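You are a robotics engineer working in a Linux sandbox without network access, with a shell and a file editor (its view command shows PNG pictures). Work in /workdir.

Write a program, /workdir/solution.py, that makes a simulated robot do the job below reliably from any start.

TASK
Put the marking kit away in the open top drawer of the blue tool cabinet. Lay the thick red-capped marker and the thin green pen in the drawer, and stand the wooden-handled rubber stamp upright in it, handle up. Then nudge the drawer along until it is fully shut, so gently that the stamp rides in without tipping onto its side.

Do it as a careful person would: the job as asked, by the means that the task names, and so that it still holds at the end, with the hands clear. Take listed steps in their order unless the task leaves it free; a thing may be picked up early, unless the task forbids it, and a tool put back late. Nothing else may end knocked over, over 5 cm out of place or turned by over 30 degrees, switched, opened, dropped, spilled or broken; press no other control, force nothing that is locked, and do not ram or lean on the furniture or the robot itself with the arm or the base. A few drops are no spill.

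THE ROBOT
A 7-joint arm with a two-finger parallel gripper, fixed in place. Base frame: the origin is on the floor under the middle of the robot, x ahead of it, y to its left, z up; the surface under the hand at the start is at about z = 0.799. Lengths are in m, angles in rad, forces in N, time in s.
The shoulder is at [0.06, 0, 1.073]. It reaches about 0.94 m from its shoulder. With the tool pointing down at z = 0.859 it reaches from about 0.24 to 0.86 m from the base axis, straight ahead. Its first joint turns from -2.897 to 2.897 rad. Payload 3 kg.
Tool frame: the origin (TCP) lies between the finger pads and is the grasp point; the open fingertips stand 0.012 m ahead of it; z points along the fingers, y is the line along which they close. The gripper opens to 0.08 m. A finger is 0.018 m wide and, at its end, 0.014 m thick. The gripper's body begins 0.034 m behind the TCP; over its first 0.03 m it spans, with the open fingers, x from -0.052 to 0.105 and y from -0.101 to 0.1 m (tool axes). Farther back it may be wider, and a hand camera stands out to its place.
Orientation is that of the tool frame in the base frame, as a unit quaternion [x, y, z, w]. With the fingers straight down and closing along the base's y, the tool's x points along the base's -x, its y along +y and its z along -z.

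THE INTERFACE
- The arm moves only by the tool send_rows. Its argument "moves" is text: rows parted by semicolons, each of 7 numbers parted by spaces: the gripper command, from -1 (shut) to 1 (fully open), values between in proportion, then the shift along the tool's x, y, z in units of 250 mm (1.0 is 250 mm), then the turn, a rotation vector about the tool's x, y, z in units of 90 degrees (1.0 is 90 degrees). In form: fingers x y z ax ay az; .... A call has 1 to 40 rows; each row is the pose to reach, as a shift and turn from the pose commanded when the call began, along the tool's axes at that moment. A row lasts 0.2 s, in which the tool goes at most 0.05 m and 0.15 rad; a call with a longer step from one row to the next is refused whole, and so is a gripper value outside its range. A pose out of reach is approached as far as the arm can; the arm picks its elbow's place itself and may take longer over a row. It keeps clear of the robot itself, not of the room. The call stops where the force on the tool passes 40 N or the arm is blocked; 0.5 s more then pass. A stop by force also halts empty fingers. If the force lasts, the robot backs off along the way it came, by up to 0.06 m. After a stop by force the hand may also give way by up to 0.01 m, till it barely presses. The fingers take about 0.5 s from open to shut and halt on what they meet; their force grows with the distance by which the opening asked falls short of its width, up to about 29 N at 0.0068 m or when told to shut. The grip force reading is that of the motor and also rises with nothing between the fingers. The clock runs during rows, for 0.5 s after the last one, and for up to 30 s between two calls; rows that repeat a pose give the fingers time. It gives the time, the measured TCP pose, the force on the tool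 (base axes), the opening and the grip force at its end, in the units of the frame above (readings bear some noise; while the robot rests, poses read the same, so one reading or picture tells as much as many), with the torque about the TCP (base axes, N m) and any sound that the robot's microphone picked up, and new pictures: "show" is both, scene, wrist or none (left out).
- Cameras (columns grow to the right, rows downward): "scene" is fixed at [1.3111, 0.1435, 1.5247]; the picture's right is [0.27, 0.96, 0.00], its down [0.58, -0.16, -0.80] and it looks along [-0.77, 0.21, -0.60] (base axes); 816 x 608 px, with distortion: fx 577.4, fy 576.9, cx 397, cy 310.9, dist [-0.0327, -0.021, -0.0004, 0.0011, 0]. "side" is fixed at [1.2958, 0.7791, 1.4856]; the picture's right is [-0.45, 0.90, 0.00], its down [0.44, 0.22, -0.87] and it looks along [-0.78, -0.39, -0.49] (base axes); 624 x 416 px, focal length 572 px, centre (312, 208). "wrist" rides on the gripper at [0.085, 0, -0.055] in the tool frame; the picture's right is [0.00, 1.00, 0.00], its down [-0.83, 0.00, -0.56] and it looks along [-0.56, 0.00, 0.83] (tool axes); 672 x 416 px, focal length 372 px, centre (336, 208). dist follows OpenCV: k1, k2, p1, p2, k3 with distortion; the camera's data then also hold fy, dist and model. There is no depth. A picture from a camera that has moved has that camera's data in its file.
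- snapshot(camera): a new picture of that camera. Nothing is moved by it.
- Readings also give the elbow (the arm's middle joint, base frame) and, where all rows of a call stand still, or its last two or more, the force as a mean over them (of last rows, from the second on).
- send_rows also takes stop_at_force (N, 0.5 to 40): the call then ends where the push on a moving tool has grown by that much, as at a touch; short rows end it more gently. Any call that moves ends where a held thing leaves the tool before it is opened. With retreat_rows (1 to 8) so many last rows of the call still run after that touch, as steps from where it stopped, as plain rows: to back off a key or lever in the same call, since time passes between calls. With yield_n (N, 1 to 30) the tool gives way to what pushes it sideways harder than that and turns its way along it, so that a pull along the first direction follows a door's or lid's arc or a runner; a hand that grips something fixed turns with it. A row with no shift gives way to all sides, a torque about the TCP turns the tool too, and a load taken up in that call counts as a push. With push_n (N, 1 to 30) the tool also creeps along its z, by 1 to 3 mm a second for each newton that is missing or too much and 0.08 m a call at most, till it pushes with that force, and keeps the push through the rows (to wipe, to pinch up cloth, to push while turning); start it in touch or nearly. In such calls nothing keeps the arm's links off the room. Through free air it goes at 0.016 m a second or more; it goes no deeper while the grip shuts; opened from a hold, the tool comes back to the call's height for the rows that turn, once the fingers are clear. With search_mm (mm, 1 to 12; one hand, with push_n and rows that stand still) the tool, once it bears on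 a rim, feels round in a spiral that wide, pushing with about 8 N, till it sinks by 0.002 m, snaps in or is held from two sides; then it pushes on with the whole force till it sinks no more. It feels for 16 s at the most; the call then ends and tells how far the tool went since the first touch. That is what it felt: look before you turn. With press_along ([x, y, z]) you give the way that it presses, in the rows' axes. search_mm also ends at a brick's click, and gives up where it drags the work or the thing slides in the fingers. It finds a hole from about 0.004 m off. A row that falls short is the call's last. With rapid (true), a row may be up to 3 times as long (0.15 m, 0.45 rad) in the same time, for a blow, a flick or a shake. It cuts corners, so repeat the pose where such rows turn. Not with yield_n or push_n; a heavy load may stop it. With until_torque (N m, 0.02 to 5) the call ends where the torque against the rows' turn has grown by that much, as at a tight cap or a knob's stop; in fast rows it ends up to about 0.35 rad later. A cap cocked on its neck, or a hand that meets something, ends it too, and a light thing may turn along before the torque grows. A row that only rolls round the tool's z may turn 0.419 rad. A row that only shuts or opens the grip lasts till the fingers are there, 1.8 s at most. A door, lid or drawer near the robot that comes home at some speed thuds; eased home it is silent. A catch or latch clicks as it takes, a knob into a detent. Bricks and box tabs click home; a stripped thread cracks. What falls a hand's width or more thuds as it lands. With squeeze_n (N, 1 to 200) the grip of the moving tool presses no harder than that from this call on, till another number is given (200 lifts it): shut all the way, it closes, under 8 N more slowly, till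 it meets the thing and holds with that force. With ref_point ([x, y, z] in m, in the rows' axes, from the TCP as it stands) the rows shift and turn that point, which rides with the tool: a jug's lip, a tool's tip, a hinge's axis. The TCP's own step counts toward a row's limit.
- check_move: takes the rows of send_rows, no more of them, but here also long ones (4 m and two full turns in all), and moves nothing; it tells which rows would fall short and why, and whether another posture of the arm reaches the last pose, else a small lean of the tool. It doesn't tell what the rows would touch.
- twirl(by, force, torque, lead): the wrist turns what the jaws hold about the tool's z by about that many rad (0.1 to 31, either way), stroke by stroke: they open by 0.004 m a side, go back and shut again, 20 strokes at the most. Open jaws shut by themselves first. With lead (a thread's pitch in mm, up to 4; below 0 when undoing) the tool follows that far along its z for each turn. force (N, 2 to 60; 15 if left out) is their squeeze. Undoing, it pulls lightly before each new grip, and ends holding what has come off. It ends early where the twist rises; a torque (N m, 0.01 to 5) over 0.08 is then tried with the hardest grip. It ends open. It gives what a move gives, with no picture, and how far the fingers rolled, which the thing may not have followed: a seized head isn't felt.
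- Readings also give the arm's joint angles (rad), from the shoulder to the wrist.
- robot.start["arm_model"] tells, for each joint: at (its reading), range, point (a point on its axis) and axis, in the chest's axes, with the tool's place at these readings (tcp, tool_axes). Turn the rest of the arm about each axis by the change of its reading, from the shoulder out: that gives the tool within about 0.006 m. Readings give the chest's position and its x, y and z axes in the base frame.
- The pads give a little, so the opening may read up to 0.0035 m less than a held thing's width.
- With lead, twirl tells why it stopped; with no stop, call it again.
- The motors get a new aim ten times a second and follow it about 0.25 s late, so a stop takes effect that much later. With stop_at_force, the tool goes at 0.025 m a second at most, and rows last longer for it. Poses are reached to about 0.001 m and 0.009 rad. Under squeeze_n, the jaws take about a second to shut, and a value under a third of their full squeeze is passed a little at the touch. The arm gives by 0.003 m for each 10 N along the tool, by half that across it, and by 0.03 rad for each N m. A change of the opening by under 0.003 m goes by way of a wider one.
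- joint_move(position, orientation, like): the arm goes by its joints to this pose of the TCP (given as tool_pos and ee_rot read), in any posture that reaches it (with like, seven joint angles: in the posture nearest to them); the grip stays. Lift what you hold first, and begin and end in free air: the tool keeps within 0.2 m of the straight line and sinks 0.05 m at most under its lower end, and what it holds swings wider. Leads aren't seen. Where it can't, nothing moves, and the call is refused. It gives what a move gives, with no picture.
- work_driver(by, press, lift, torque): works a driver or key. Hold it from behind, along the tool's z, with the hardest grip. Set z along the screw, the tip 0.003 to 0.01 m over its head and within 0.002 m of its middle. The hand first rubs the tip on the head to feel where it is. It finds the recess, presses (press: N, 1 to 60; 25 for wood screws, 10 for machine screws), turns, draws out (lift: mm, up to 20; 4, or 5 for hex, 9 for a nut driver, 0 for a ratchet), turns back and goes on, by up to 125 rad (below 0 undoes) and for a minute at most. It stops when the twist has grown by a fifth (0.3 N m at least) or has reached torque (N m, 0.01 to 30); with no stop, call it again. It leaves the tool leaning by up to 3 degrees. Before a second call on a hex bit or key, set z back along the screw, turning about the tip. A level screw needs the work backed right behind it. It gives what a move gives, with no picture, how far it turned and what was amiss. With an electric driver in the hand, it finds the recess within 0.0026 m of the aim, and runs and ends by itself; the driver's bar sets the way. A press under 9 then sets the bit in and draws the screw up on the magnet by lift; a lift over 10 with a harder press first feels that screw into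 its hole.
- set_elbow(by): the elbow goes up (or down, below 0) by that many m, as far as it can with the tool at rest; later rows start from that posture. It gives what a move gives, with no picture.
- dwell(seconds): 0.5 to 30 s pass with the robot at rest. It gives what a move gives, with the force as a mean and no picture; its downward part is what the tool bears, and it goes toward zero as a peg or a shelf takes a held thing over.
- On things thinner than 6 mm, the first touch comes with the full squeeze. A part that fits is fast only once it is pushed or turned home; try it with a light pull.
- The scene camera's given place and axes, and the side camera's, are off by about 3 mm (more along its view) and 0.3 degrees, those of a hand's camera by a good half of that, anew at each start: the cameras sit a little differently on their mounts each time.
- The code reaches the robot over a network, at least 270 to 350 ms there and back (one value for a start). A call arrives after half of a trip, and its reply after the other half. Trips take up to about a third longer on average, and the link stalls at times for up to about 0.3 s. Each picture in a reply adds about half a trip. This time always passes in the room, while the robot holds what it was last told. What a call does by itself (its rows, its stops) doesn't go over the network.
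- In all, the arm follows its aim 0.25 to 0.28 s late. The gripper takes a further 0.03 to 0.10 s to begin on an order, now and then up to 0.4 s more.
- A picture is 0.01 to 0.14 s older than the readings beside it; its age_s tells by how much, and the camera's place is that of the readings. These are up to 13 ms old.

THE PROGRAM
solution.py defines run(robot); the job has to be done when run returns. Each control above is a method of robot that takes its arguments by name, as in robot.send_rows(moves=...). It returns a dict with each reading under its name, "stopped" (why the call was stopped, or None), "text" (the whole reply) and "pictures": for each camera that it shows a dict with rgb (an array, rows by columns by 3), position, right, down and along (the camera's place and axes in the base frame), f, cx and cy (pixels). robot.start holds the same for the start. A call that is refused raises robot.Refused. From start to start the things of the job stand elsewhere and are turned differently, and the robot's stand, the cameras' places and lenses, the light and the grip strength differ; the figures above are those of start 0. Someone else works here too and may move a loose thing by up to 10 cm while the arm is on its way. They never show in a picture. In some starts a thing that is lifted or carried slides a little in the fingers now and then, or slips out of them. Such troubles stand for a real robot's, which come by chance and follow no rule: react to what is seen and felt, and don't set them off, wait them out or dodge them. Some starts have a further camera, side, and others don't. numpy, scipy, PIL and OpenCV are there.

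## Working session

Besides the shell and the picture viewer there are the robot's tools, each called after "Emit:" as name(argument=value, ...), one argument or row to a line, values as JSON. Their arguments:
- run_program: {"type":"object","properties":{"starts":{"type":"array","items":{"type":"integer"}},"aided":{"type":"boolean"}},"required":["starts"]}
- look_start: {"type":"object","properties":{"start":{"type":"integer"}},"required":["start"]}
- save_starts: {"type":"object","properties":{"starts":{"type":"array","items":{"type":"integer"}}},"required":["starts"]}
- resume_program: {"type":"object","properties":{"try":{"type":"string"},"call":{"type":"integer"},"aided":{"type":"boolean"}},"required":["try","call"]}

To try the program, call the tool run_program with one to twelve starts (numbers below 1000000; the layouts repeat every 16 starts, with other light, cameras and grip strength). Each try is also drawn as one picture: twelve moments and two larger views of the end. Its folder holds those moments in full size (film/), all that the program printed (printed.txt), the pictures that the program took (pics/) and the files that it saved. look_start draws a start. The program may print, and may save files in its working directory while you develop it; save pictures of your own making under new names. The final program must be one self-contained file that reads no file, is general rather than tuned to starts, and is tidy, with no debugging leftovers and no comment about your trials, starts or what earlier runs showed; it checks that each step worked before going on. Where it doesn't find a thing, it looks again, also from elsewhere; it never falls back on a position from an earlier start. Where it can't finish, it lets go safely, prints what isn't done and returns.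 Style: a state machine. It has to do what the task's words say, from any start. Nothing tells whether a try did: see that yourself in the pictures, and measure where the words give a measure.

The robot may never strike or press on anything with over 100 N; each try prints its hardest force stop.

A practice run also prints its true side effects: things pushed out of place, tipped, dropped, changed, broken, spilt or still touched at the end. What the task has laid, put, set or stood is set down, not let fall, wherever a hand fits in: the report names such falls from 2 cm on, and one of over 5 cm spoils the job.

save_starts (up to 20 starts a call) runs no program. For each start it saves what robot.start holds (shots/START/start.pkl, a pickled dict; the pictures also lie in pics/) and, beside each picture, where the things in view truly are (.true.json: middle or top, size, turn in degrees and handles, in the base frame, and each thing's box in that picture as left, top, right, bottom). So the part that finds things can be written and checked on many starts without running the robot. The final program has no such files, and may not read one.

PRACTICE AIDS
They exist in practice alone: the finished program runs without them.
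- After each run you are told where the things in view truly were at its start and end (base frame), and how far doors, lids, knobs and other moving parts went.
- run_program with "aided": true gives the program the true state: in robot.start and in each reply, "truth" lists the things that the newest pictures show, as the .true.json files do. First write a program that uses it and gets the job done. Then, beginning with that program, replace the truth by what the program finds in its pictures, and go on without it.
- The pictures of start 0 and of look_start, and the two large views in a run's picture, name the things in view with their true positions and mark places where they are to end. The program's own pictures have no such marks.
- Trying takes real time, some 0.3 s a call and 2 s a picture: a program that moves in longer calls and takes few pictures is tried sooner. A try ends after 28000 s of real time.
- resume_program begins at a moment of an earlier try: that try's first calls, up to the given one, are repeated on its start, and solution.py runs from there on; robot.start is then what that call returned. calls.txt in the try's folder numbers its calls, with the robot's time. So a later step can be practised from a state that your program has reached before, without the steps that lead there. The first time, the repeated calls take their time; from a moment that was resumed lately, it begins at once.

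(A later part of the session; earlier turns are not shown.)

```bash
cd /workdir && cat src/d_job.py; cat dev/log.py dev/sheet.py dev/lib.py; ls runs
```

```text
# --------------------------------------------------------------------------- moving the arm

class Setback(Exception):
    """A step did not work; the job goes on from what is then seen."""


class Arm:
    """The robot, moved by stances."""

    ROW_TIME, MOST_ROWS = 0.2, 40

    def __init__(self, robot):
        self.robot, self.reading = robot, robot.start
        self.opening = FULL_OPENING

    @property
    def tool(self):
        return Frame(np.array(self.reading["tool_pos"]), Rotation.from_quat(self.reading["ee_rot"]).as_matrix())

    @property
    def stance(self):
        return stances_of(*self.tool, last_joint=self.reading["joint angles"][6])

    @property
    def width(self):
        return self.reading["grip_width"]

    def send(self, steps, openings, **options):
        """Send rows of shifts and turns. Returns why the call was stopped, or None."""
        rows = np.column_stack([2 * np.array(openings) / FULL_OPENING - 1, steps[:, :3] / 0.25, steps[:, 3:] / (np.pi / 2)])
        moves = ";".join(" ".join(f"{value:.5f}" for value in row) for row in rows)
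        self.reading = self.robot.send_rows(moves=moves, **options)
        self.opening = openings[-1]
        r = self.reading
        print("   send", r["t"], len(rows), r["tool_pos"], r["ft_force"], r["grip_width"], r["gripper_force"], r["joint angles"], options, r["stopped"], r.get("sound", ""))
        return self.reading["stopped"]

    def follow(self, stances, **options):
        tool = self.tool
        steps = np.column_stack([tool.inward(stances[:, :3]), Rotation.from_matrix(tool.axes.T @ axes_of(stances)).as_rotvec()])
        return self.send(steps, [self.opening] * len(steps), **options)

    def glide(self, goal, speed=0.2):
        """Go to a stance through free air, easing in and out; speed is the highest on the way."""
        start = self.stance
        shift, rotation = np.linalg.norm((goal - start)[:3]), np.abs((goal - start)[3]) + np.linalg.norm((goal - start)[4:])
        if shift < 0.0015 and rotation < 0.012:
            return
        count = int(np.ceil(1.5 * max(shift, rotation * 0.32) / (speed * self.ROW_TIME))) + 1
        if count > self.MOST_ROWS or rotation > 2.6:
            self.glide(between(start, goal, [0.5])[0], speed)
            return self.glide(goal, speed)
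        shares = np.arange(1, count + 1) / count
        stopped = self.follow(between(start, goal, shares ** 2 * (3 - 2 * shares)))
        if stopped:
            raise Setback(f"the move was stopped: {stopped}")

    def feel(self, goal, speed, force):
        """Go slowly toward a stance till the push grows by that force. Returns why it stopped early, or None."""
        start = self.stance
        count = int(np.clip(np.ceil(np.linalg.norm((goal - start)[:3]) / (speed * self.ROW_TIME)), 2, self.MOST_ROWS))
        return self.follow(between(start, goal, np.arange(1, count + 1) / count), stop_at_force=force)

    def fingers(self, opening, step=0.02):
        """Open or shut the fingers where the tool is, by that much in each row."""
        if abs(opening - self.opening) > 0.001:
            count = max(1, int(abs(opening - self.width) / step))
            openings = [*np.linspace(self.width, opening, count + 1)[1:].clip(0, FULL_OPENING), opening]
            self.send(np.zeros((len(openings), 6)), openings)

    def keep_elbow_up(self):
        sag = posture(*self.tool).elbow[2] - self.reading["elbow"][2]
        if sag > 0.02:
            self.reading = self.robot.set_elbow(by=float(sag))
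            print("   elbow", sag, self.reading["text"].replace("\n", " | "))

    def view(self, camera, reply=None):
        """A picture without what the robot itself hides; a new one unless a reply is given."""
        picture = (reply or self.robot.snapshot(camera=camera))["pictures"][camera]
        boxes = finger_boxes(self.width) + (list(HAND_BOXES) if camera != "wrist" else [])
        hiding = [self.tool.outward(corners([(min(span) - 0.002, max(span) + 0.002) for span in box])) for box in boxes]
        if camera != "wrist":
            middles, radii = limbs(self.stance[None])
            ball = unit(skin(((-1, 1),) * 3, 1))
            hiding += [middle + radius * ball for middle, radius in zip(middles[0], radii)]
        return View(picture, hiding)


# --------------------------------------------------------------------------- the job

class State(enum.Enum):
    LOCATE = enum.auto()
    SURVEY = enum.auto()
    CHOOSE = enum.auto()
    SEARCH = enum.auto()
    APPROACH = enum.auto()
    GRIP = enum.auto()
    CARRY = enum.auto()
    SET_DOWN = enum.auto()
    CHECK = enum.auto()
    INSPECT = enum.auto()
    NUDGE = enum.auto()
    CONFIRM = enum.auto()
    RECOVER = enum.auto()
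    GIVE_UP = enum.auto()
    END = enum.auto()


class Job:
    """Each state has a method of its name, which returns the next state."""

    MOST_STEPS, MOST_GRIPS, MOST_SETBACKS, MOST_NUDGES = 220, 8, 16, 4

    def __init__(self, robot):
        self.arm = Arm(robot)
        self.fixed_cameras = [name for name in robot.start["pictures"] if name != "wrist"]
        self.cabinet = None
        self.things = {}            # the newest sighting of each thing that is not in the hand
        self.camera_error = {}      # of each fixed camera against the wrist camera
        self.stowed = set()
        self.abandoned = set()
        self.grips_tried = dict.fromkeys(KIT, 0)
        self.setbacks = self.nudges_tried = 0
        self.target = self.destination = self.grip = self.held = None
        self.shut = False

    def run(self):
        state = State.LOCATE
        for step in itertools.count():
            if state is State.END:
                break
            if step >= self.MOST_STEPS or self.setbacks > self.MOST_SETBACKS:
                state = State.GIVE_UP
            print(state.name, self.target.name if self.target else "")
            try:
                state = getattr(self, "do_" + state.name.lower())()
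            except (Setback, self.arm.robot.Refused) as setback:
                print(f"{state.name.lower()}: {setback}")
                self.setbacks += 1
                state = State.END if state is State.GIVE_UP else State.RECOVER
        undone = [f"the {shape.name} is not put away" for shape in KIT if shape not in self.stowed]
        undone += [] if self.shut else ["the drawer is not shut"]
        print("Not done: " + "; ".join(undone) + "." if undone else "The kit is put away and the drawer is shut.")

    # ----- seeing and moving

    def room(self, without=None):
        return Room(self.cabinet, {shape: seen for shape, seen in self.things.items() if shape is not without})

    def look(self, cameras=()):
        """Bring the things' places up to date. Returns the wrist view and the things that it shows well."""
        view = self.arm.view("wrist")
        self.cabinet.add_marks(view)
        self.cabinet.settle()
        loose = [shape for shape in KIT if self.held is None or shape is not self.held.shape]
        shown = set()
        for shape in loose:
            known = self.things.get(shape)
            seen = find_thing(view, shape, self.cabinet)
            if known and known.distance < 0.7 and (not seen or seen.rest == known.rest):
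                seen = track_thing(view, shape, known) or seen
            if seen:
                self.things[shape] = seen
                shown.add(shape)
            elif known and self.cabinet.in_sight(view.camera.place, known.frame.place):
                found = match(view, shape, known.frame)
                if found.visible > 0.7 and found.quality < 0.15:
                    del self.things[shape]
        for camera in cameras:
            self.look_from_afar(camera, self.arm.view(camera), loose, shown)
        for shape, seen in self.things.items():
            print("   sees", shape.name, shape in shown, seen.surface, seen.rest, np.round(seen.frame.place, 4), round(np.degrees(np.arctan2(seen.frame.axes[1, 0], seen.frame.axes[0, 0]))), round(seen.distance, 2), np.round(match(view, shape, seen.frame)[1:], 2))
        print("   cabinet", np.round(self.cabinet.stand, 4), self.cabinet.drawer_opening(view))
        return view, shown

    def look_from_afar(self, camera, view, shapes, shown):
        """Let a fixed camera report the things that the wrist camera doesn't show and that have moved."""
        for shape in sorted(shapes, key=lambda shape: shape not in shown):
            seen, known = find_thing(view, shape, self.cabinet), self.things.get(shape)
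            if seen is None:
                continue
            shift = known and seen.frame.outward(shape.anchor) - known.frame.outward(shape.anchor)
            error = self.camera_error.get(camera, np.zeros(3))
            if shape in shown:
                if np.linalg.norm(shift) < 0.035 and seen.rest == known.rest == 0:
                    self.camera_error[camera] = shift * [1, 1, 0]
            elif known is None or (np.linalg.norm(shift - error) > 0.02 and match(view, shape, seen.frame).visible > 0.85):
                self.things[shape] = seen._replace(frame=Frame(seen.frame.place - error, seen.frame.axes))

    def go(self, goals):
        """Go to the first of the goals to which there is a way. Returns whether there was one."""
        for goal in goals:
            route = self.room().route(self.arm.stance, goal, self.arm.width, self.held)
            if route:
                for stance in route:
                    self.arm.glide(stance)
                self.arm.keep_elbow_up()
                return True
        return False

    def look_over(self, surface, across, shunned=(), cameras=()):
        """Look at a stretch of the top or of the drawer with the wrist camera."""
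        _, (front, back), (height, _) = self.cabinet.surfaces()[surface]
        along = np.linspace(front, back, 7) if surface == "top" else np.linspace(front + 0.03, -0.02, 7)
        points = self.cabinet.frame.outward(grid(np.linspace(*across, 7), along, [height]))
        return self.look_at(points, shunned, cameras)

    def look_at(self, points, shunned=(), cameras=()):
        if not self.go(viewpoints(self.room(), points, self.arm.stance, shunned)):
            print("no way to a viewpoint; looking from here")
        self.arm.fingers(FULL_OPENING)
        return self.look(cameras)

    def plan_grip(self, shape, surface, room=None):
        """The best grip from which the thing can be set down on that surface, or None."""
        room, start = room or self.room(), self.arm.stance
        rest = Room(self.cabinet, {other: seen for other, seen in room.things.items() if other is not shape})
        for grip in grips(room, shape, start):
            lifted = self.lifted(grip.stance)
            if next(landings(rest, grip.held, lifted, surface), None) is not None and \
                    room.route(start, backed(grip.stance, HOVER), FULL_OPENING):
                return grip
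        return None

    @staticmethod
    def lifted(stance, by=0.025):
        return within_reach(stance + [0, 0, by, 0, 0, 0])

    def check_hold(self):
        """Make sure that the thing is still in the fingers, and see how it sits there."""
        shape = self.held.shape
        if self.arm.width < 0.4 * shape.width:
            raise Setback(f"the {shape.name} is no longer in the fingers")
        frame = fit_held(self.arm.view("wrist"), shape, self.arm.tool, self.held.frame)

    # ----- the states

    def do_locate(self):
        start = self.arm.robot.start
        views = {camera: self.arm.view(camera, start) for camera in start["pictures"]}
        self.cabinet = Cabinet.find(list(views.values()))
        if self.cabinet is None:
            return State.GIVE_UP
        openings = [opening for opening in map(self.cabinet.drawer_opening, views.values()) if opening is not None]
        self.cabinet.opening = float(np.median(openings))
        for camera in self.fixed_cameras:
            self.look_from_afar(camera, views[camera], KIT, set())
        return State.SURVEY

    def do_survey(self):
        across = [self.cabinet.frame.inward(seen.frame.place)[0] for seen in self.things.values() if seen.surface == "top"]
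        middle = np.clip(np.mean(across or [0.0]), 0.17 - HALF_WIDTH, HALF_WIDTH - 0.17)
        self.look_over("top", (middle - 0.17, middle + 0.17), cameras=self.fixed_cameras[:1])
        return State.CHOOSE

    def do_choose(self):
        todo = [shape for shape in KIT if shape not in self.stowed | self.abandoned]
        if not todo:
            return State.GIVE_UP if self.abandoned else State.INSPECT
        self.target, self.destination = todo[0], "drawer"
        if self.target not in self.things:
            return State.SEARCH
        if self.grips_tried[self.target] >= self.MOST_GRIPS:
            self.abandoned.add(self.target)
            return State.CHOOSE
        self.grip = self.plan_grip(self.target, "drawer")
        if self.grip is None:
            self.abandoned.add(self.target)
            return State.CHOOSE
        return State.APPROACH

    def do_search(self):
        shunned = []
        areas = [("top", (-HALF_WIDTH, 0.0)), ("drawer", (-DRAWER_HALF_WIDTH, DRAWER_HALF_WIDTH)), ("top", (0.0, HALF_WIDTH))]
        for surface, across in areas * 2:
            self.look_over(surface, across, shunned, self.fixed_cameras)
            if self.target in self.things:
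                return State.CHOOSE
            shunned.append(self.arm.stance)
        print(f"the {self.target.name} is nowhere to be seen")
        self.abandoned.add(self.target)
        return State.CHOOSE

    def do_approach(self):
        """Hover before the thing, and look again till the grip that is planned from there stays the same."""
        for _ in range(4):
            hover = within_reach(backed(self.grip.stance, HOVER))
            if not self.go([hover]):
                raise Setback("there is no way to the thing")
            self.arm.fingers(FULL_OPENING)
            if self.target not in self.look(self.fixed_cameras[:1])[1]:
                self.things.pop(self.target, None)
                return State.SEARCH
            before, self.grip = self.grip, self.plan_grip(self.target, self.destination)
            if self.grip is None:
                return State.CHOOSE
            change = self.grip.stance - before.stance
            print("   grip", np.round(self.grip.stance, 3), self.grip.opening)
            if np.linalg.norm(change[:3]) < 0.03 and np.linalg.norm(change[3:]) < 0.35:
                return State.GRIP
        raise Setback(f"the {self.target.name} doesn't keep its place")

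    def do_grip(self):
        shape, grip, arm = self.target, self.grip, self.arm
        self.grips_tried[shape] += 1
        self.stowed.discard(shape)
        arm.fingers(grip.opening)
        arm.glide(within_reach(backed(grip.stance, 0.07)))
        arm.glide(within_reach(backed(grip.stance, 0.035)), 0.08)
        self.arm.view("wrist")
        stopped = arm.feel(grip.stance, 0.02, 5)
        print("   miss", np.round(arm.stance - grip.stance, 4))
        if stopped and np.linalg.norm((arm.stance - grip.stance)[:3]) > 0.003:
            raise Setback("the fingers met something on the way down")
        self.arm.view("wrist")
        arm.fingers(0.0, 0.005)
        if not 0.6 * shape.width < arm.width < shape.width + 0.008:
            arm.fingers(grip.opening, 0.005)
            raise Setback(f"the fingers did not close on the {shape.name}")
        self.held = grip.held
        del self.things[shape]
        return State.CARRY

    def do_carry(self):
        arm = self.arm
        arm.glide(self.lifted(arm.stance), 0.06)
        self.check_hold()
        room = self.room()
        for landing in landings(room, self.held, arm.stance, self.destination):
            route = room.route(arm.stance, self.lifted(landing, 0.02), arm.width, self.held)
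            if route:
                for stance in route:
                    arm.glide(stance, 0.15)
                return State.SET_DOWN
        raise Setback(f"there is no way to carry the {self.held.shape.name}")

    def do_set_down(self):
        arm, shape = self.arm, self.held.shape
        self.check_hold()
        floor = self.cabinet.surfaces()[self.destination][2][0]
        axes = levelled(arm.tool.axes, self.held)
        goal = stances_of(np.array([*arm.tool.place[:2], landing_height(axes, self.held, floor)]), axes)
        arm.glide(self.lifted(goal, 0.01), 0.04)
        stopped = arm.feel(self.lifted(goal, -0.006), 0.006, 3)
        print("   touch", np.round(arm.stance - goal, 4))
        self.things[shape] = Sighting(arm.tool.carrying(self.held.frame), self.destination, 0, 0.3)
        arm.fingers(release_opening(shape), 0.004)
        self.held = None
        arm.glide(within_reach(backed(arm.stance, 0.045)), 0.06)
        return State.CHECK

    def do_check(self):
        shape = self.target
        self.arm.glide(self.lifted(self.arm.stance, 0.06), 0.1)
        self.arm.fingers(FULL_OPENING)
        if shape not in self.look()[1]:
            self.things.pop(shape, None)
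        seen = self.things.get(shape)
        if seen and seen.surface == "drawer" and seen.rest == 0:
            self.stowed.add(shape)
        return State.CHOOSE

    def do_inspect(self):
        across = [self.cabinet.frame.inward(seen.frame.place)[0] for seen in self.things.values()]
        view, shown = self.look_over("drawer", (min(across) - 0.05, max(across) + 0.05))
        return State.NUDGE

    def do_nudge(self):
        arm, cabinet = self.arm, self.cabinet
        inward = np.append(cabinet.frame.axes[:, 1], np.zeros(3))
        arm.fingers(0.0)
        if not self.go(stance - 0.03 * inward for stance in nudges(self.room(), arm.stance)):
            raise Setback("there is no way to the drawer's handle")
        touch = arm.stance + 0.03 * inward
        arm.feel(touch + 0.015 * inward, 0.008, 20)
        for k in range(1, 5):
            arm.feel(touch + (cabinet.opening - 0.025) * k / 4 * inward, 0.025, 20)
            self.arm.view("scene")
        for k in range(5):
            if arm.feel(touch + (cabinet.opening - 0.015 + 0.01 * k) * inward, 0.006, 10):
                break
        print("   pushed", (arm.stance - touch) @ inward, arm.reading["text"])
        arm.glide(arm.stance - 0.04 * inward, 0.06)
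        return State.CONFIRM

    def do_confirm(self):
        self.arm.glide(self.lifted(self.arm.stance, 0.12))
        self.shut = True
        return State.END

    def do_recover(self):
        arm = self.arm
        self.held = None
        arm.fingers(max(arm.width, 0.04))
        arm.glide(self.lifted(arm.stance, 0.08), 0.08)
        arm.fingers(FULL_OPENING)
        self.look(self.fixed_cameras)
        return State.CHOOSE

    def do_give_up(self):
        return State.END


def run(robot):
    Job(robot).run()
import sys,re,glob
f=glob.glob(f'/workdir/runs/{int(sys.argv[1]):03d}_*/printed.txt')[0]
mode=sys.argv[2] if len(sys.argv)>2 else 'brief'
for l in open(f):
    l=l.rstrip()
    if l.startswith('   send'):
        if mode=='brief' and l.endswith('{} None'): continue
        if mode!='joints': l=re.sub(r' \[[^\]]*\] \{',' {',l)
        l=l.replace("the force on the tool changed by as much as was asked; the commanded pose now lies on the row's line, as far along as the tool got",'force').replace("'stop_at_force': ",'F')
    if l.startswith('   sees') and ' False ' in l and mode=='brief': continue
    print(l[:230])
import sys,glob,cv2,numpy as np
d=glob.glob(f'/workdir/runs/{int(sys.argv[1]):03d}_*')[0]
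cam=sys.argv[2]; a,b=int(sys.argv[3]),int(sys.argv[4]); sc=float(sys.argv[5]) if len(sys.argv)>5 else 0.5
cols=int(sys.argv[6]) if len(sys.argv)>6 else 4
ims=[]
for f in sorted(glob.glob(f'{d}/pics/*_{cam}.png'))[a:b]:
    im=cv2.resize(cv2.imread(f),None,fx=sc,fy=sc,interpolation=cv2.INTER_AREA); cv2.putText(im,f.split('/')[-1][:3],(4,16),0,0.55,(0,255,255),1); ims.append(im)
while len(ims)%cols: ims.append(ims[0]*0)
cv2.imwrite('/workdir/dev/o.jpg',np.vstack([np.hstack(ims[k:k+cols]) for k in range(0,len(ims),cols)]),[1,90])
import pickle, json, numpy as np, cv2, glob
def load(i):
    s=pickle.load(open(f'/workdir/shots/{i}/start.pkl','rb'))
    T={}
    for c in ['scene','side','wrist']:
        try:
            for t in json.load(open(f'/workdir/shots/{i}/pics/000_{c}.true.json'))['things']:
                T.setdefault(t['name'],t)
        except FileNotFoundError: pass
    return s,T
def cabframe(T):
    d=T['top tool cabinet drawer inside']
    a=np.radians(d['yaw'])
    R=np.array([[np.cos(a),-np.sin(a),0],[np.sin(a),np.cos(a),0],[0,0,1]])
    return np.array([d['top'][0],d['top'][1],0.]),R
def project(p,P):
    P=np.asarray(P,float)-p['position']
    z=P@p['along']; x=P@p['right']/z; y=P@p['down']/z
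    if 'dist' in p:
        k1,k2,p1,p2,k3=p['dist']; r=np.minimum(x*x+y*y,1.5)
        g=1+k1*r+k2*r*r+k3*r**3
        x,y=x*g+2*p1*x*y+p2*(r+2*x*x), y*g+p1*(r+2*y*y)+2*p2*x*y
    u=np.where(z>0.02,p['f']*x+p['cx'],-1e4); v=np.where(z>0.02,p.get('fy',p['f'])*y+p['cy'],-1e4)
    return np.stack([u,v],-1)
def sample(p,P):
    uv=project(p,P).astype(np.float32)
    im=cv2.remap(p['rgb'],uv[...,0],uv[...,1],cv2.INTER_LINEAR)
    H,W=p['rgb'].shape[:2]
    ok=(uv[...,0]>=0)&(uv[...,0]<=W-1)&(uv[...,1]>=0)&(uv[...,1]<=H-1)
    return im,ok
002_start0
003_start0
004_start1
004_start2
004_start3
004_start4
004_start5
004_start6
```

```bash
cd /workdir && cat > dev/log.py <<'EOF'
import sys,re,glob,os
# usage: log.py RUN START [brief|all|joints] [from to]
d=glob.glob(f'/workdir/runs/{int(sys.argv[1]):03d}_start{sys.argv[2]}')[0]
f=d+'/debug.txt' if os.path.exists(d+'/debug.txt') else d+'/printed.txt'
mode=sys.argv[3] if len(sys.argv)>3 else 'brief'
out=[]
for l in open(f):
    l=l.rstrip()
    if l.startswith('   send'):
        if mode=='brief' and l.endswith('{} None'): continue
        if mode!='joints': l=re.sub(r' \[[^\]]*\] \{',' {',l)
        l=l.replace("the force on the tool changed by as much as was asked; the commanded pose now lies on the row's line, as far along as the tool got",'force').replace("'stop_at_force': ",'F')
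    if l.startswith('   sees') and ' False ' in l and mode=='brief': continue
    if l.startswith('   cabinet') and mode=='brief': continue
    out.append(re.sub(r' +',' ',l)[:200])
a=int(sys.argv[4]) if len(sys.argv)>4 else 0
b=int(sys.argv[5]) if len(sys.argv)>5 else None
print('\n'.join(out[a:b]))
EOF
cat > dev/sheet.py <<'EOF'
import sys,glob,cv2,numpy as np
# usage: sheet.py RUN START cam a b [scale cols]
d=glob.glob(f'/workdir/runs/{int(sys.argv[1]):03d}_start{sys.argv[2]}')[0]
cam=sys.argv[3]; a,b=int(sys.argv[4]),int(sys.argv[5]); sc=float(sys.argv[6]) if len(sys.argv)>6 else 0.5
cols=int(sys.argv[7]) if len(sys.argv)>7 else 4
ims=[]
for f in sorted(glob.glob(f'{d}/pics/*_{cam}.png'))[a:b]:
    im=cv2.resize(cv2.imread(f),None,fx=sc,fy=sc,interpolation=cv2.INTER_AREA); cv2.putText(im,f.split('/')[-1][:3],(4,16),0,0.55,(0,255,255),1); ims.append(im)
while len(ims)%cols: ims.append(ims[0]*0)
cv2.imwrite('/workdir/dev/o.jpg',np.vstack([np.hstack(ims[k:k+cols]) for k in range(0,len(ims),cols)]),[1,90])
EOF
ls runs/004_start5 runs/004_start5/pics | head -80; python3 dev/log.py 4 5 brief
```

```text
runs/004_start5:
calls.txt
film
film.png
pics
printed.txt
solution.py

runs/004_start5/pics:
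000_scene.json
000_scene.png
000_side.json
000_side.png
000_wrist.json
000_wrist.png
002_wrist.json
002_wrist.png
004_scene.json
004_scene.png
008_wrist.json
008_wrist.png
010_scene.json
010_scene.png
015_wrist.json
015_wrist.png
021_wrist.json
021_wrist.png
022_scene.json
022_scene.png
023_side.json
023_side.png
025_wrist.json
025_wrist.png
026_scene.json
026_scene.png
031_wrist.json
031_wrist.png
033_wrist.json
033_wrist.png
037_wrist.json
037_wrist.png
042_wrist.json
042_wrist.png
052_wrist.json
052_wrist.png
057_wrist.json
057_wrist.png
058_scene.json
058_scene.png
063_wrist.json
063_wrist.png
065_wrist.json
065_wrist.png
069_wrist.json
069_wrist.png
074_wrist.json
074_wrist.png
083_wrist.json
083_wrist.png
088_wrist.json
088_wrist.png
089_scene.json
089_scene.png
091_wrist.json
091_wrist.png
092_scene.json
092_scene.png
LOCATE
SURVEY
 sees marker True top 0 [0.7832 0.4467 0.969 ] 35 0.5 [0.97 0.85]
 sees pen True top 0 [0.6926 0.5654 0.965 ] -117 0.49 [0.86 1.17]
 sees stamp True top 0 [0.6911 0.3887 1.024 ] 148 0.39 [0.91 0.86]
CHOOSE
APPROACH marker
 sees marker True top 0 [0.7814 0.444 0.969 ] 36 0.17 [0.96 1. ]
 sees stamp True top 2 [0.6593 0.3985 0.9735] -14 0.21 [0.73 0.56]
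 grip [ 0.782 0.445 0.976 3.765 -0. 0.291] 0.039
GRIP marker
 send 26.7 9 [0.7794, 0.4428, 0.9886] [0.5, 0.6, 0.6] 0.0391 0.0 {F5} stopped in row 8: force
 miss [-0.0029 -0.0019 0.013 0.0018 0.0002 0.0025]
grip: the fingers met something on the way down
RECOVER marker
 sees marker True top 0 [0.8161 0.5068 0.969 ] 37 0.18 [0.94 0.61]
 sees pen True top 0 [0.6884 0.5609 0.965 ] -120 0.24 [0.94 0.65]
 sees stamp True top 1 [0.6623 0.399 0.9735] -126 0.23 [0.72 0.72]
CHOOSE marker
APPROACH marker
 sees marker True top 0 [0.8161 0.5068 0.969 ] 37 0.19 [0.92 0.66]
 sees pen True top 0 [0.688 0.56 0.965] -118 0.22 [0.95 0.98]
 grip [ 0.776 0.477 0.976 3.78 -0. 0.436] 0.039
GRIP marker
 send 48.3 9 [0.7775, 0.4763, 0.9765] [0.4, 0.4, -0.7] 0.0389 0.1 {F5} None
 miss [ 0.001 -0.0011 0.0003 0.0015 0.0002 -0.001 ]
CARRY marker
 held fit marker [ 0.12 -0.003 0.0008] [1.315361e+04 9.000000e-01 5.600000e-01] [1.292504e+04 9.100000e-01 6.100000e-01]
SET_DOWN marker
 held fit marker [ 0.16 -0.003 0.0015] [1.009517e+04 7.800000e-01 5.300000e-01] [9.6992e+03 7.8000e-01 6.0000e-01]
 send 70.9 14 [0.5274, 0.2257, 0.8155] [-1.1, 0.2, 0.4] 0.0158 38.2 {F3} stopped in row 11: force
 touch [-0.0002 0.0005 0.0003 -0.0007 0.0034 -0.0006]
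CHECK marker
 sees marker True drawer 0 [0.5507 0.181 0.8083] -60 0.2 [0.91 0.89]
CHOOSE marker
APPROACH pen
 sees pen True top 0 [0.6919 0.5675 0.965 ] -117 0.2 [0.79 1.05]
 grip [ 0.68 0.545 0.976 1.092 -0. -0.291] 0.032
GRIP pen
 send 98.5 9 [0.6795, 0.5457, 0.9755] [-0.9, 0.2, -0.2] 0.0319 0.0 {F5} None
 miss [-0.0009 0.0006 -0.0001 0.0025 -0.0007 -0.001 ]
CARRY pen
 held fit pen [-0.34 -0.018 0.0075] [156.64 0.47 0.47] [-31.13 0.39 0.75]
SET_DOWN pen
 held fit pen [-0.42 -0.04 0.024] [5.1109e+02 6.8000e-01 4.9000e-01] [213.91 0.47 0.75]
 send 120.5 14 [0.6919, 0.0519, 0.8145] [-0.2, -0.7, 0.7] 0.0087 41.2 {F3} stopped in row 12: force
 touch [-0.0002 0. -0.0001 0.0012 -0.0002 -0.0011]
CHECK pen
 sees marker True drawer 0 [0.5519 0.184 0.8083] -60 0.26 [0.96 0.83]
 sees pen True drawer 0 [0.6972 0.0776 0.804 ] -105 0.21 [0.89 1.06]
CHOOSE pen
APPROACH stamp
 sees stamp True top 1 [0.6452 0.3102 0.9735] -37 0.2 [0.85 0.96]
 sees marker True drawer 0 [0.553 0.18 0.8083] -60 0.43 [0.8 0.79]
 sees pen True drawer 0 [0.6986 0.0687 0.804 ] -105 0.5 [0.7 1.14]
 grip [ 0.642 0.309 0.982 0.927 0.182 -0.291] 0.048
 sees stamp True top 1 [0.643 0.323 0.9735] -37 0.21 [0.96 0.9 ]
CHOOSE stamp
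CHOOSE stamp
GIVE_UP stamp
Not done: the stamp is not put away; the drawer is not shut.
```

```bash
cd /workdir && python3 dev/sheet.py 4 5 wrist 0 16 0.6 4; cat runs/004_start5/calls.txt | head -30
```

```text
1 4.8 s send_rows
2 5.2 s snapshot
3 6.1 s snapshot
4 11.7 s send_rows
5 16.9 s send_rows
6 17.2 s snapshot
7 18.2 s snapshot
8 20.5 s send_rows
9 21.8 s send_rows
10 23.7 s send_rows
11 24.1 s snapshot
12 26.7 s send_rows
13 28.6 s send_rows
14 31.4 s send_rows
15 33.3 s send_rows
16 33.8 s snapshot
17 34.7 s snapshot
18 35.7 s snapshot
19 37.7 s send_rows
20 38.1 s snapshot
21 39.2 s snapshot
22 41.7 s send_rows
23 43.0 s send_rows
24 45.0 s send_rows
25 45.4 s snapshot
26 48.3 s send_rows
27 48.7 s snapshot
28 51.4 s send_rows
29 53.3 s send_rows
30 53.7 s snapshot
```

View /workdir/dev/o.jpg

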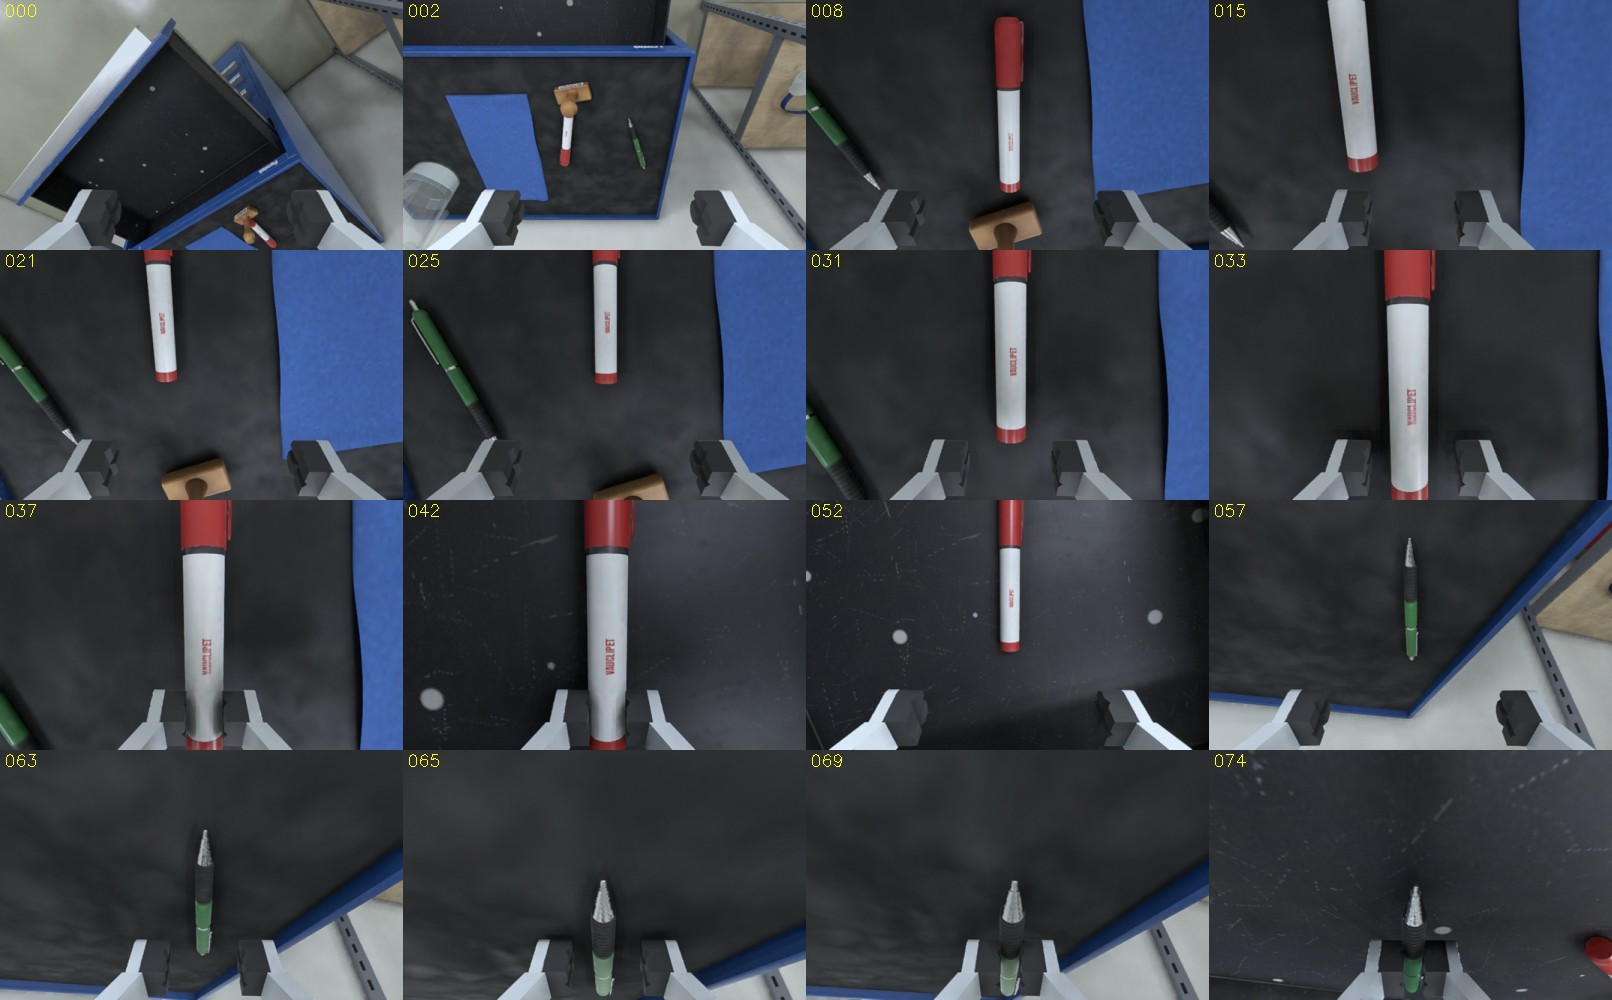

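```bash
cd /workdir && python3 dev/log.py 4 1 brief | cut -c1-150
```

```text
LOCATE
SURVEY
 sees marker True top 0 [ 0.8111 -0.4108 0.969 ] 158 0.51 [0.98 1.03]
 sees pen True top 0 [ 0.5747 -0.3815 0.965 ] 108 0.5 [0.91 1.18]
 sees stamp True top 0 [ 0.6602 -0.4419 1.024 ] 60 0.48 [0.98 0.75]
CHOOSE
APPROACH marker
 sees marker True top 0 [ 0.8094 -0.4124 0.969 ] 157 0.17 [0.98 0.89]
 grip [ 0.777 -0.399 0.976 -0.394 -0. -0.291] 0.039
GRIP marker
 send 29.5 9 [0.7777, -0.3996, 0.9755] [0.6, -0.8, 0.5] 0.0389 0.0 {F5} None
 miss [ 0.0006 -0.0007 -0.0001 0.0032 0.0026 -0.0064]
grip: the fingers did not close on the marker
RECOVER marker
 sees marker True top 0 [ 0.823 -0.3505 0.969 ] 157 0.15 [0.97 0.93]
CHOOSE marker
APPROACH marker
 sees marker True top 0 [ 0.8236 -0.3518 0.969 ] 157 0.15 [0.98 0.91]
 grip [ 0.819 -0.35 0.976 -0.394 -0. -0.291] 0.039
GRIP marker
 send 55.0 9 [0.8184, -0.3505, 0.9749] [0.2, -0.2, -0.7] 0.0388 0.0 {F5} None
 miss [-0.0006 -0.0006 -0.0007 -0.0027 -0.0011 0.0004]
CARRY marker
 held fit marker [ 0.02 0.002 -0.0045] [1.267443e+04 9.500000e-01 7.100000e-01] [1.157391e+04 9.500000e-01 7.400000e-01]
SET_DOWN marker
 held fit marker [ 0.02 0.003 -0.0008] [1.345864e+04 9.700000e-01 7.600000e-01] [1.212914e+04 9.700000e-01 7.400000e-01]
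 send 77.6 13 [0.2945, -0.61, 0.8184] [1.0, 0.1, 0.4] 0.0155 42.7 {F3} stopped in row 7: force
 touch [-0.0001 0.0002 0.0038 0. 0.004 -0.0082]
CHECK marker
 sees marker True drawer 0 [ 0.2985 -0.6105 0.8115] -180 0.15 [0.97 0.78]
CHOOSE marker
APPROACH pen
 sees pen True top 0 [ 0.5737 -0.384 0.965 ] 109 0.19 [0.94 1.05]
 sees stamp True top 0 [ 0.6602 -0.4455 1.024 ] 57 0.22 [0.85 0.69]
 grip [ 0.574 -0.384 0.973 -1.237 -0. 0. ] 0.032
GRIP pen
 send 104.0 9 [0.5734, -0.385, 0.975] [-0.2, -0.5, -0.5] 0.032 0.0 {F5} None
 miss [-0.0003 -0.001 0.0015 0.0025 0.0028 0.0005]
CARRY pen
 held fit pen [-0.08 0.004 -0.0105] [2.10711e+03 8.00000e-01 4.80000e-01] [1.82338e+03 7.40000e-01 6.20000e-01]
 send 120.5 11 [0.2707, -0.699, 0.8331] [-0.4, 0.9, -0.7] 0.0 33.3 {} stopped in row 11: the held thing left the tool; the commanded pose is now the m
carry: the move was stopped: stopped in row 11: the held thing left the tool; the commanded pose is now the measured one
RECOVER pen
 sees marker True drawer 0 [ 0.2985 -0.611 0.8115] -180 0.19 [0.98 0.9 ]
 sees pen True drawer 0 [ 0.2696 -0.6999 0.804 ] 179 0.19 [0.94 1.06]
CHOOSE pen
APPROACH pen
 sees marker True drawer 0 [ 0.2985 -0.6105 0.8115] -180 0.18 [0.97 0.83]
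 sees pen True drawer 0 [ 0.2696 -0.6999 0.804 ] 179 0.19 [0.93 1.06]
 grip [ 0.27 -0.7 0.812 -0.015 -0. 0. ] 0.032
GRIP pen
 send 139.7 9 [0.2691, -0.6991, 0.8132] [0.9, 0.2, -1.0] 0.0321 0.0 {F5} None
 miss [-0.0005 0.0008 0.0007 -0.001 0.002 -0.002 ]
CARRY pen
 held fit pen [-0.2 0. -0.009] [1.8802e+03 8.4000e-01 3.9000e-01] [1.59493e+03 6.90000e-01 6.20000e-01]
SET_DOWN pen
 held fit pen [-0.2 0. -0.0098] [1.94228e+03 8.50000e-01 3.90000e-01] [1.57386e+03 6.90000e-01 6.20000e-01]
 send 151.4 13 [0.2683, -0.6997, 0.8133] [-0.2, 0.7, 0.1] 0.0087 27.9 {F3} stopped in row 10: force
 touch [-0.001 -0.0004 0.0008 0. -0.004 -0.004 ]
CHECK pen
 sees marker True drawer 0 [ 0.2985 -0.6105 0.8115] -180 0.2 [0.97 0.92]
 sees pen True drawer 0 [ 0.2693 -0.6997 0.8049] 180 0.2 [0.93 1.07]
CHOOSE pen
APPROACH stamp
 sees stamp True top 0 [ 0.6581 -0.4421 1.024 ] 61 0.2 [0.99 0.73]
 grip [ 0.658 -0.442 1.024 1.062 -0. 0. ] 0.066
GRIP stamp
 send 178.7 9 [0.6585, -0.4427, 1.0248] [0.9, 0.2, 0.2] 0.0657 0.0 {F5} None
 miss [ 0.0004 -0.0006 0.0008 0.0029 0.001 -0.0017]
CARRY stamp
 held fit stamp [ 0.08 -0.005 0.0023 -0.015 0. ] [1.27393e+04 9.90000e-01 7.60000e-01] [1.239447e+04 9.600000e-01 7.400000e-01]
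SET_DOWN stamp
 held fit stamp [-0.02 0.001 0.0015 -0.15 0. ] [1.251274e+04 9.800000e-01 7.300000e-01] [9.48755e+03 8.40000e-01 7.20000e-01]
 send 200.1 14 [0.2704, -0.5197, 0.8674] [0.1, 0.2, 0.3] 0.0244 42.1 {F3} stopped in row 7: force
 touch [-0.0003 -0.0008 0.0044 0. 0.002 -0. ]
CHECK stamp
 sees marker True drawer 0 [ 0.2985 -0.61 0.8115] -180 0.25 [0.97 0.98]
 sees pen True drawer 0 [ 0.2683 -0.7019 0.8049] 179 0.31 [0.92 0.94]
 sees stamp True drawer 0 [ 0.2693 -0.5108 0.8674] 1 0.21 [0.99 0.71]
CHOOSE stamp
INSPECT stamp
 sees marker True drawer 0 [ 0.2995 -0.6107 0.8115] 179 0.41 [0.98 1.07]
 sees pen True drawer 0 [ 0.2663 -0.7007 0.8049] 180 0.43 [0.98 1.15]
 sees stamp True drawer 0 [ 0.2693 -0.5113 0.8674] 1 0.4 [0.98 0.8 ]
NUDGE stamp
 send 228.5 29 [0.0442, -0.5481, 0.9207] [-4.8, -1.9, 0.5] 0.0 33.2 {F20} None
 send 232.4 15 [0.1158, -0.5479, 0.9207] [-4.4, -0.3, -0.4] 0.0 33.0 {F20} None
 send 237.2 17 [0.1973, -0.547, 0.9214] [-3.6, -1.5, -1.3] 0.0 32.9 {F20} None
 send 242.1 17 [0.281, -0.5481, 0.9209] [-4.1, 1.5, 0.3] 0.0 33.5 {F20} None
 send 247.1 17 [0.3642, -0.5486, 0.9208] [-4.8, 1.6, 0.7] 0.0 33.1 {F20} None
 send 250.4 9 [0.375, -0.5494, 0.9207] [-3.5, 1.5, 0.3] 0.0 33.3 {F10} None
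 send 252.9 8 [0.3853, -0.5469, 0.9209] [-0.1, 0.2, 1.2] 0.0 33.0 {F10} None
 send 255.6 8 [0.391, -0.549, 0.9212] [-0.5, 1.8, 0.3] 0.0 33.6 {F10} stopped in row 8: force
 pushed 0.35970163240713304 t: 255.6
tool_pos: [0.391, -0.549, 0.9212]
ee_rot: [0.003, 0.977, -0.001, 0.212]
ft_force: [-0.5, 1.8, 0.3]
torque: [0.0, 0.0, 0.05]
grip_width: 0.0
gripper_force: 33.6
joint angles: [-1.646, 0.466, 0.593, 2.018, 0.25, 0.552, -1.323]
elbow: [0.091, -0.2027, 1.3224]
joints allow a turn about the tool's z of: [3.665, -3.142]
chest position: [0.0, 0.0001, 1.0727]
chest axes: [[1.0, 0.0, 0.0], [0.0, 1.0, 0.0], [0.0, 0.0, 1.0]]
heard: click
stopped in row 8: the force on the tool changed by as much as was asked; the commanded pose now lies on the row's line, as far along as the tool got
CONFIRM stamp
The kit is put away and the drawer is shut.
```

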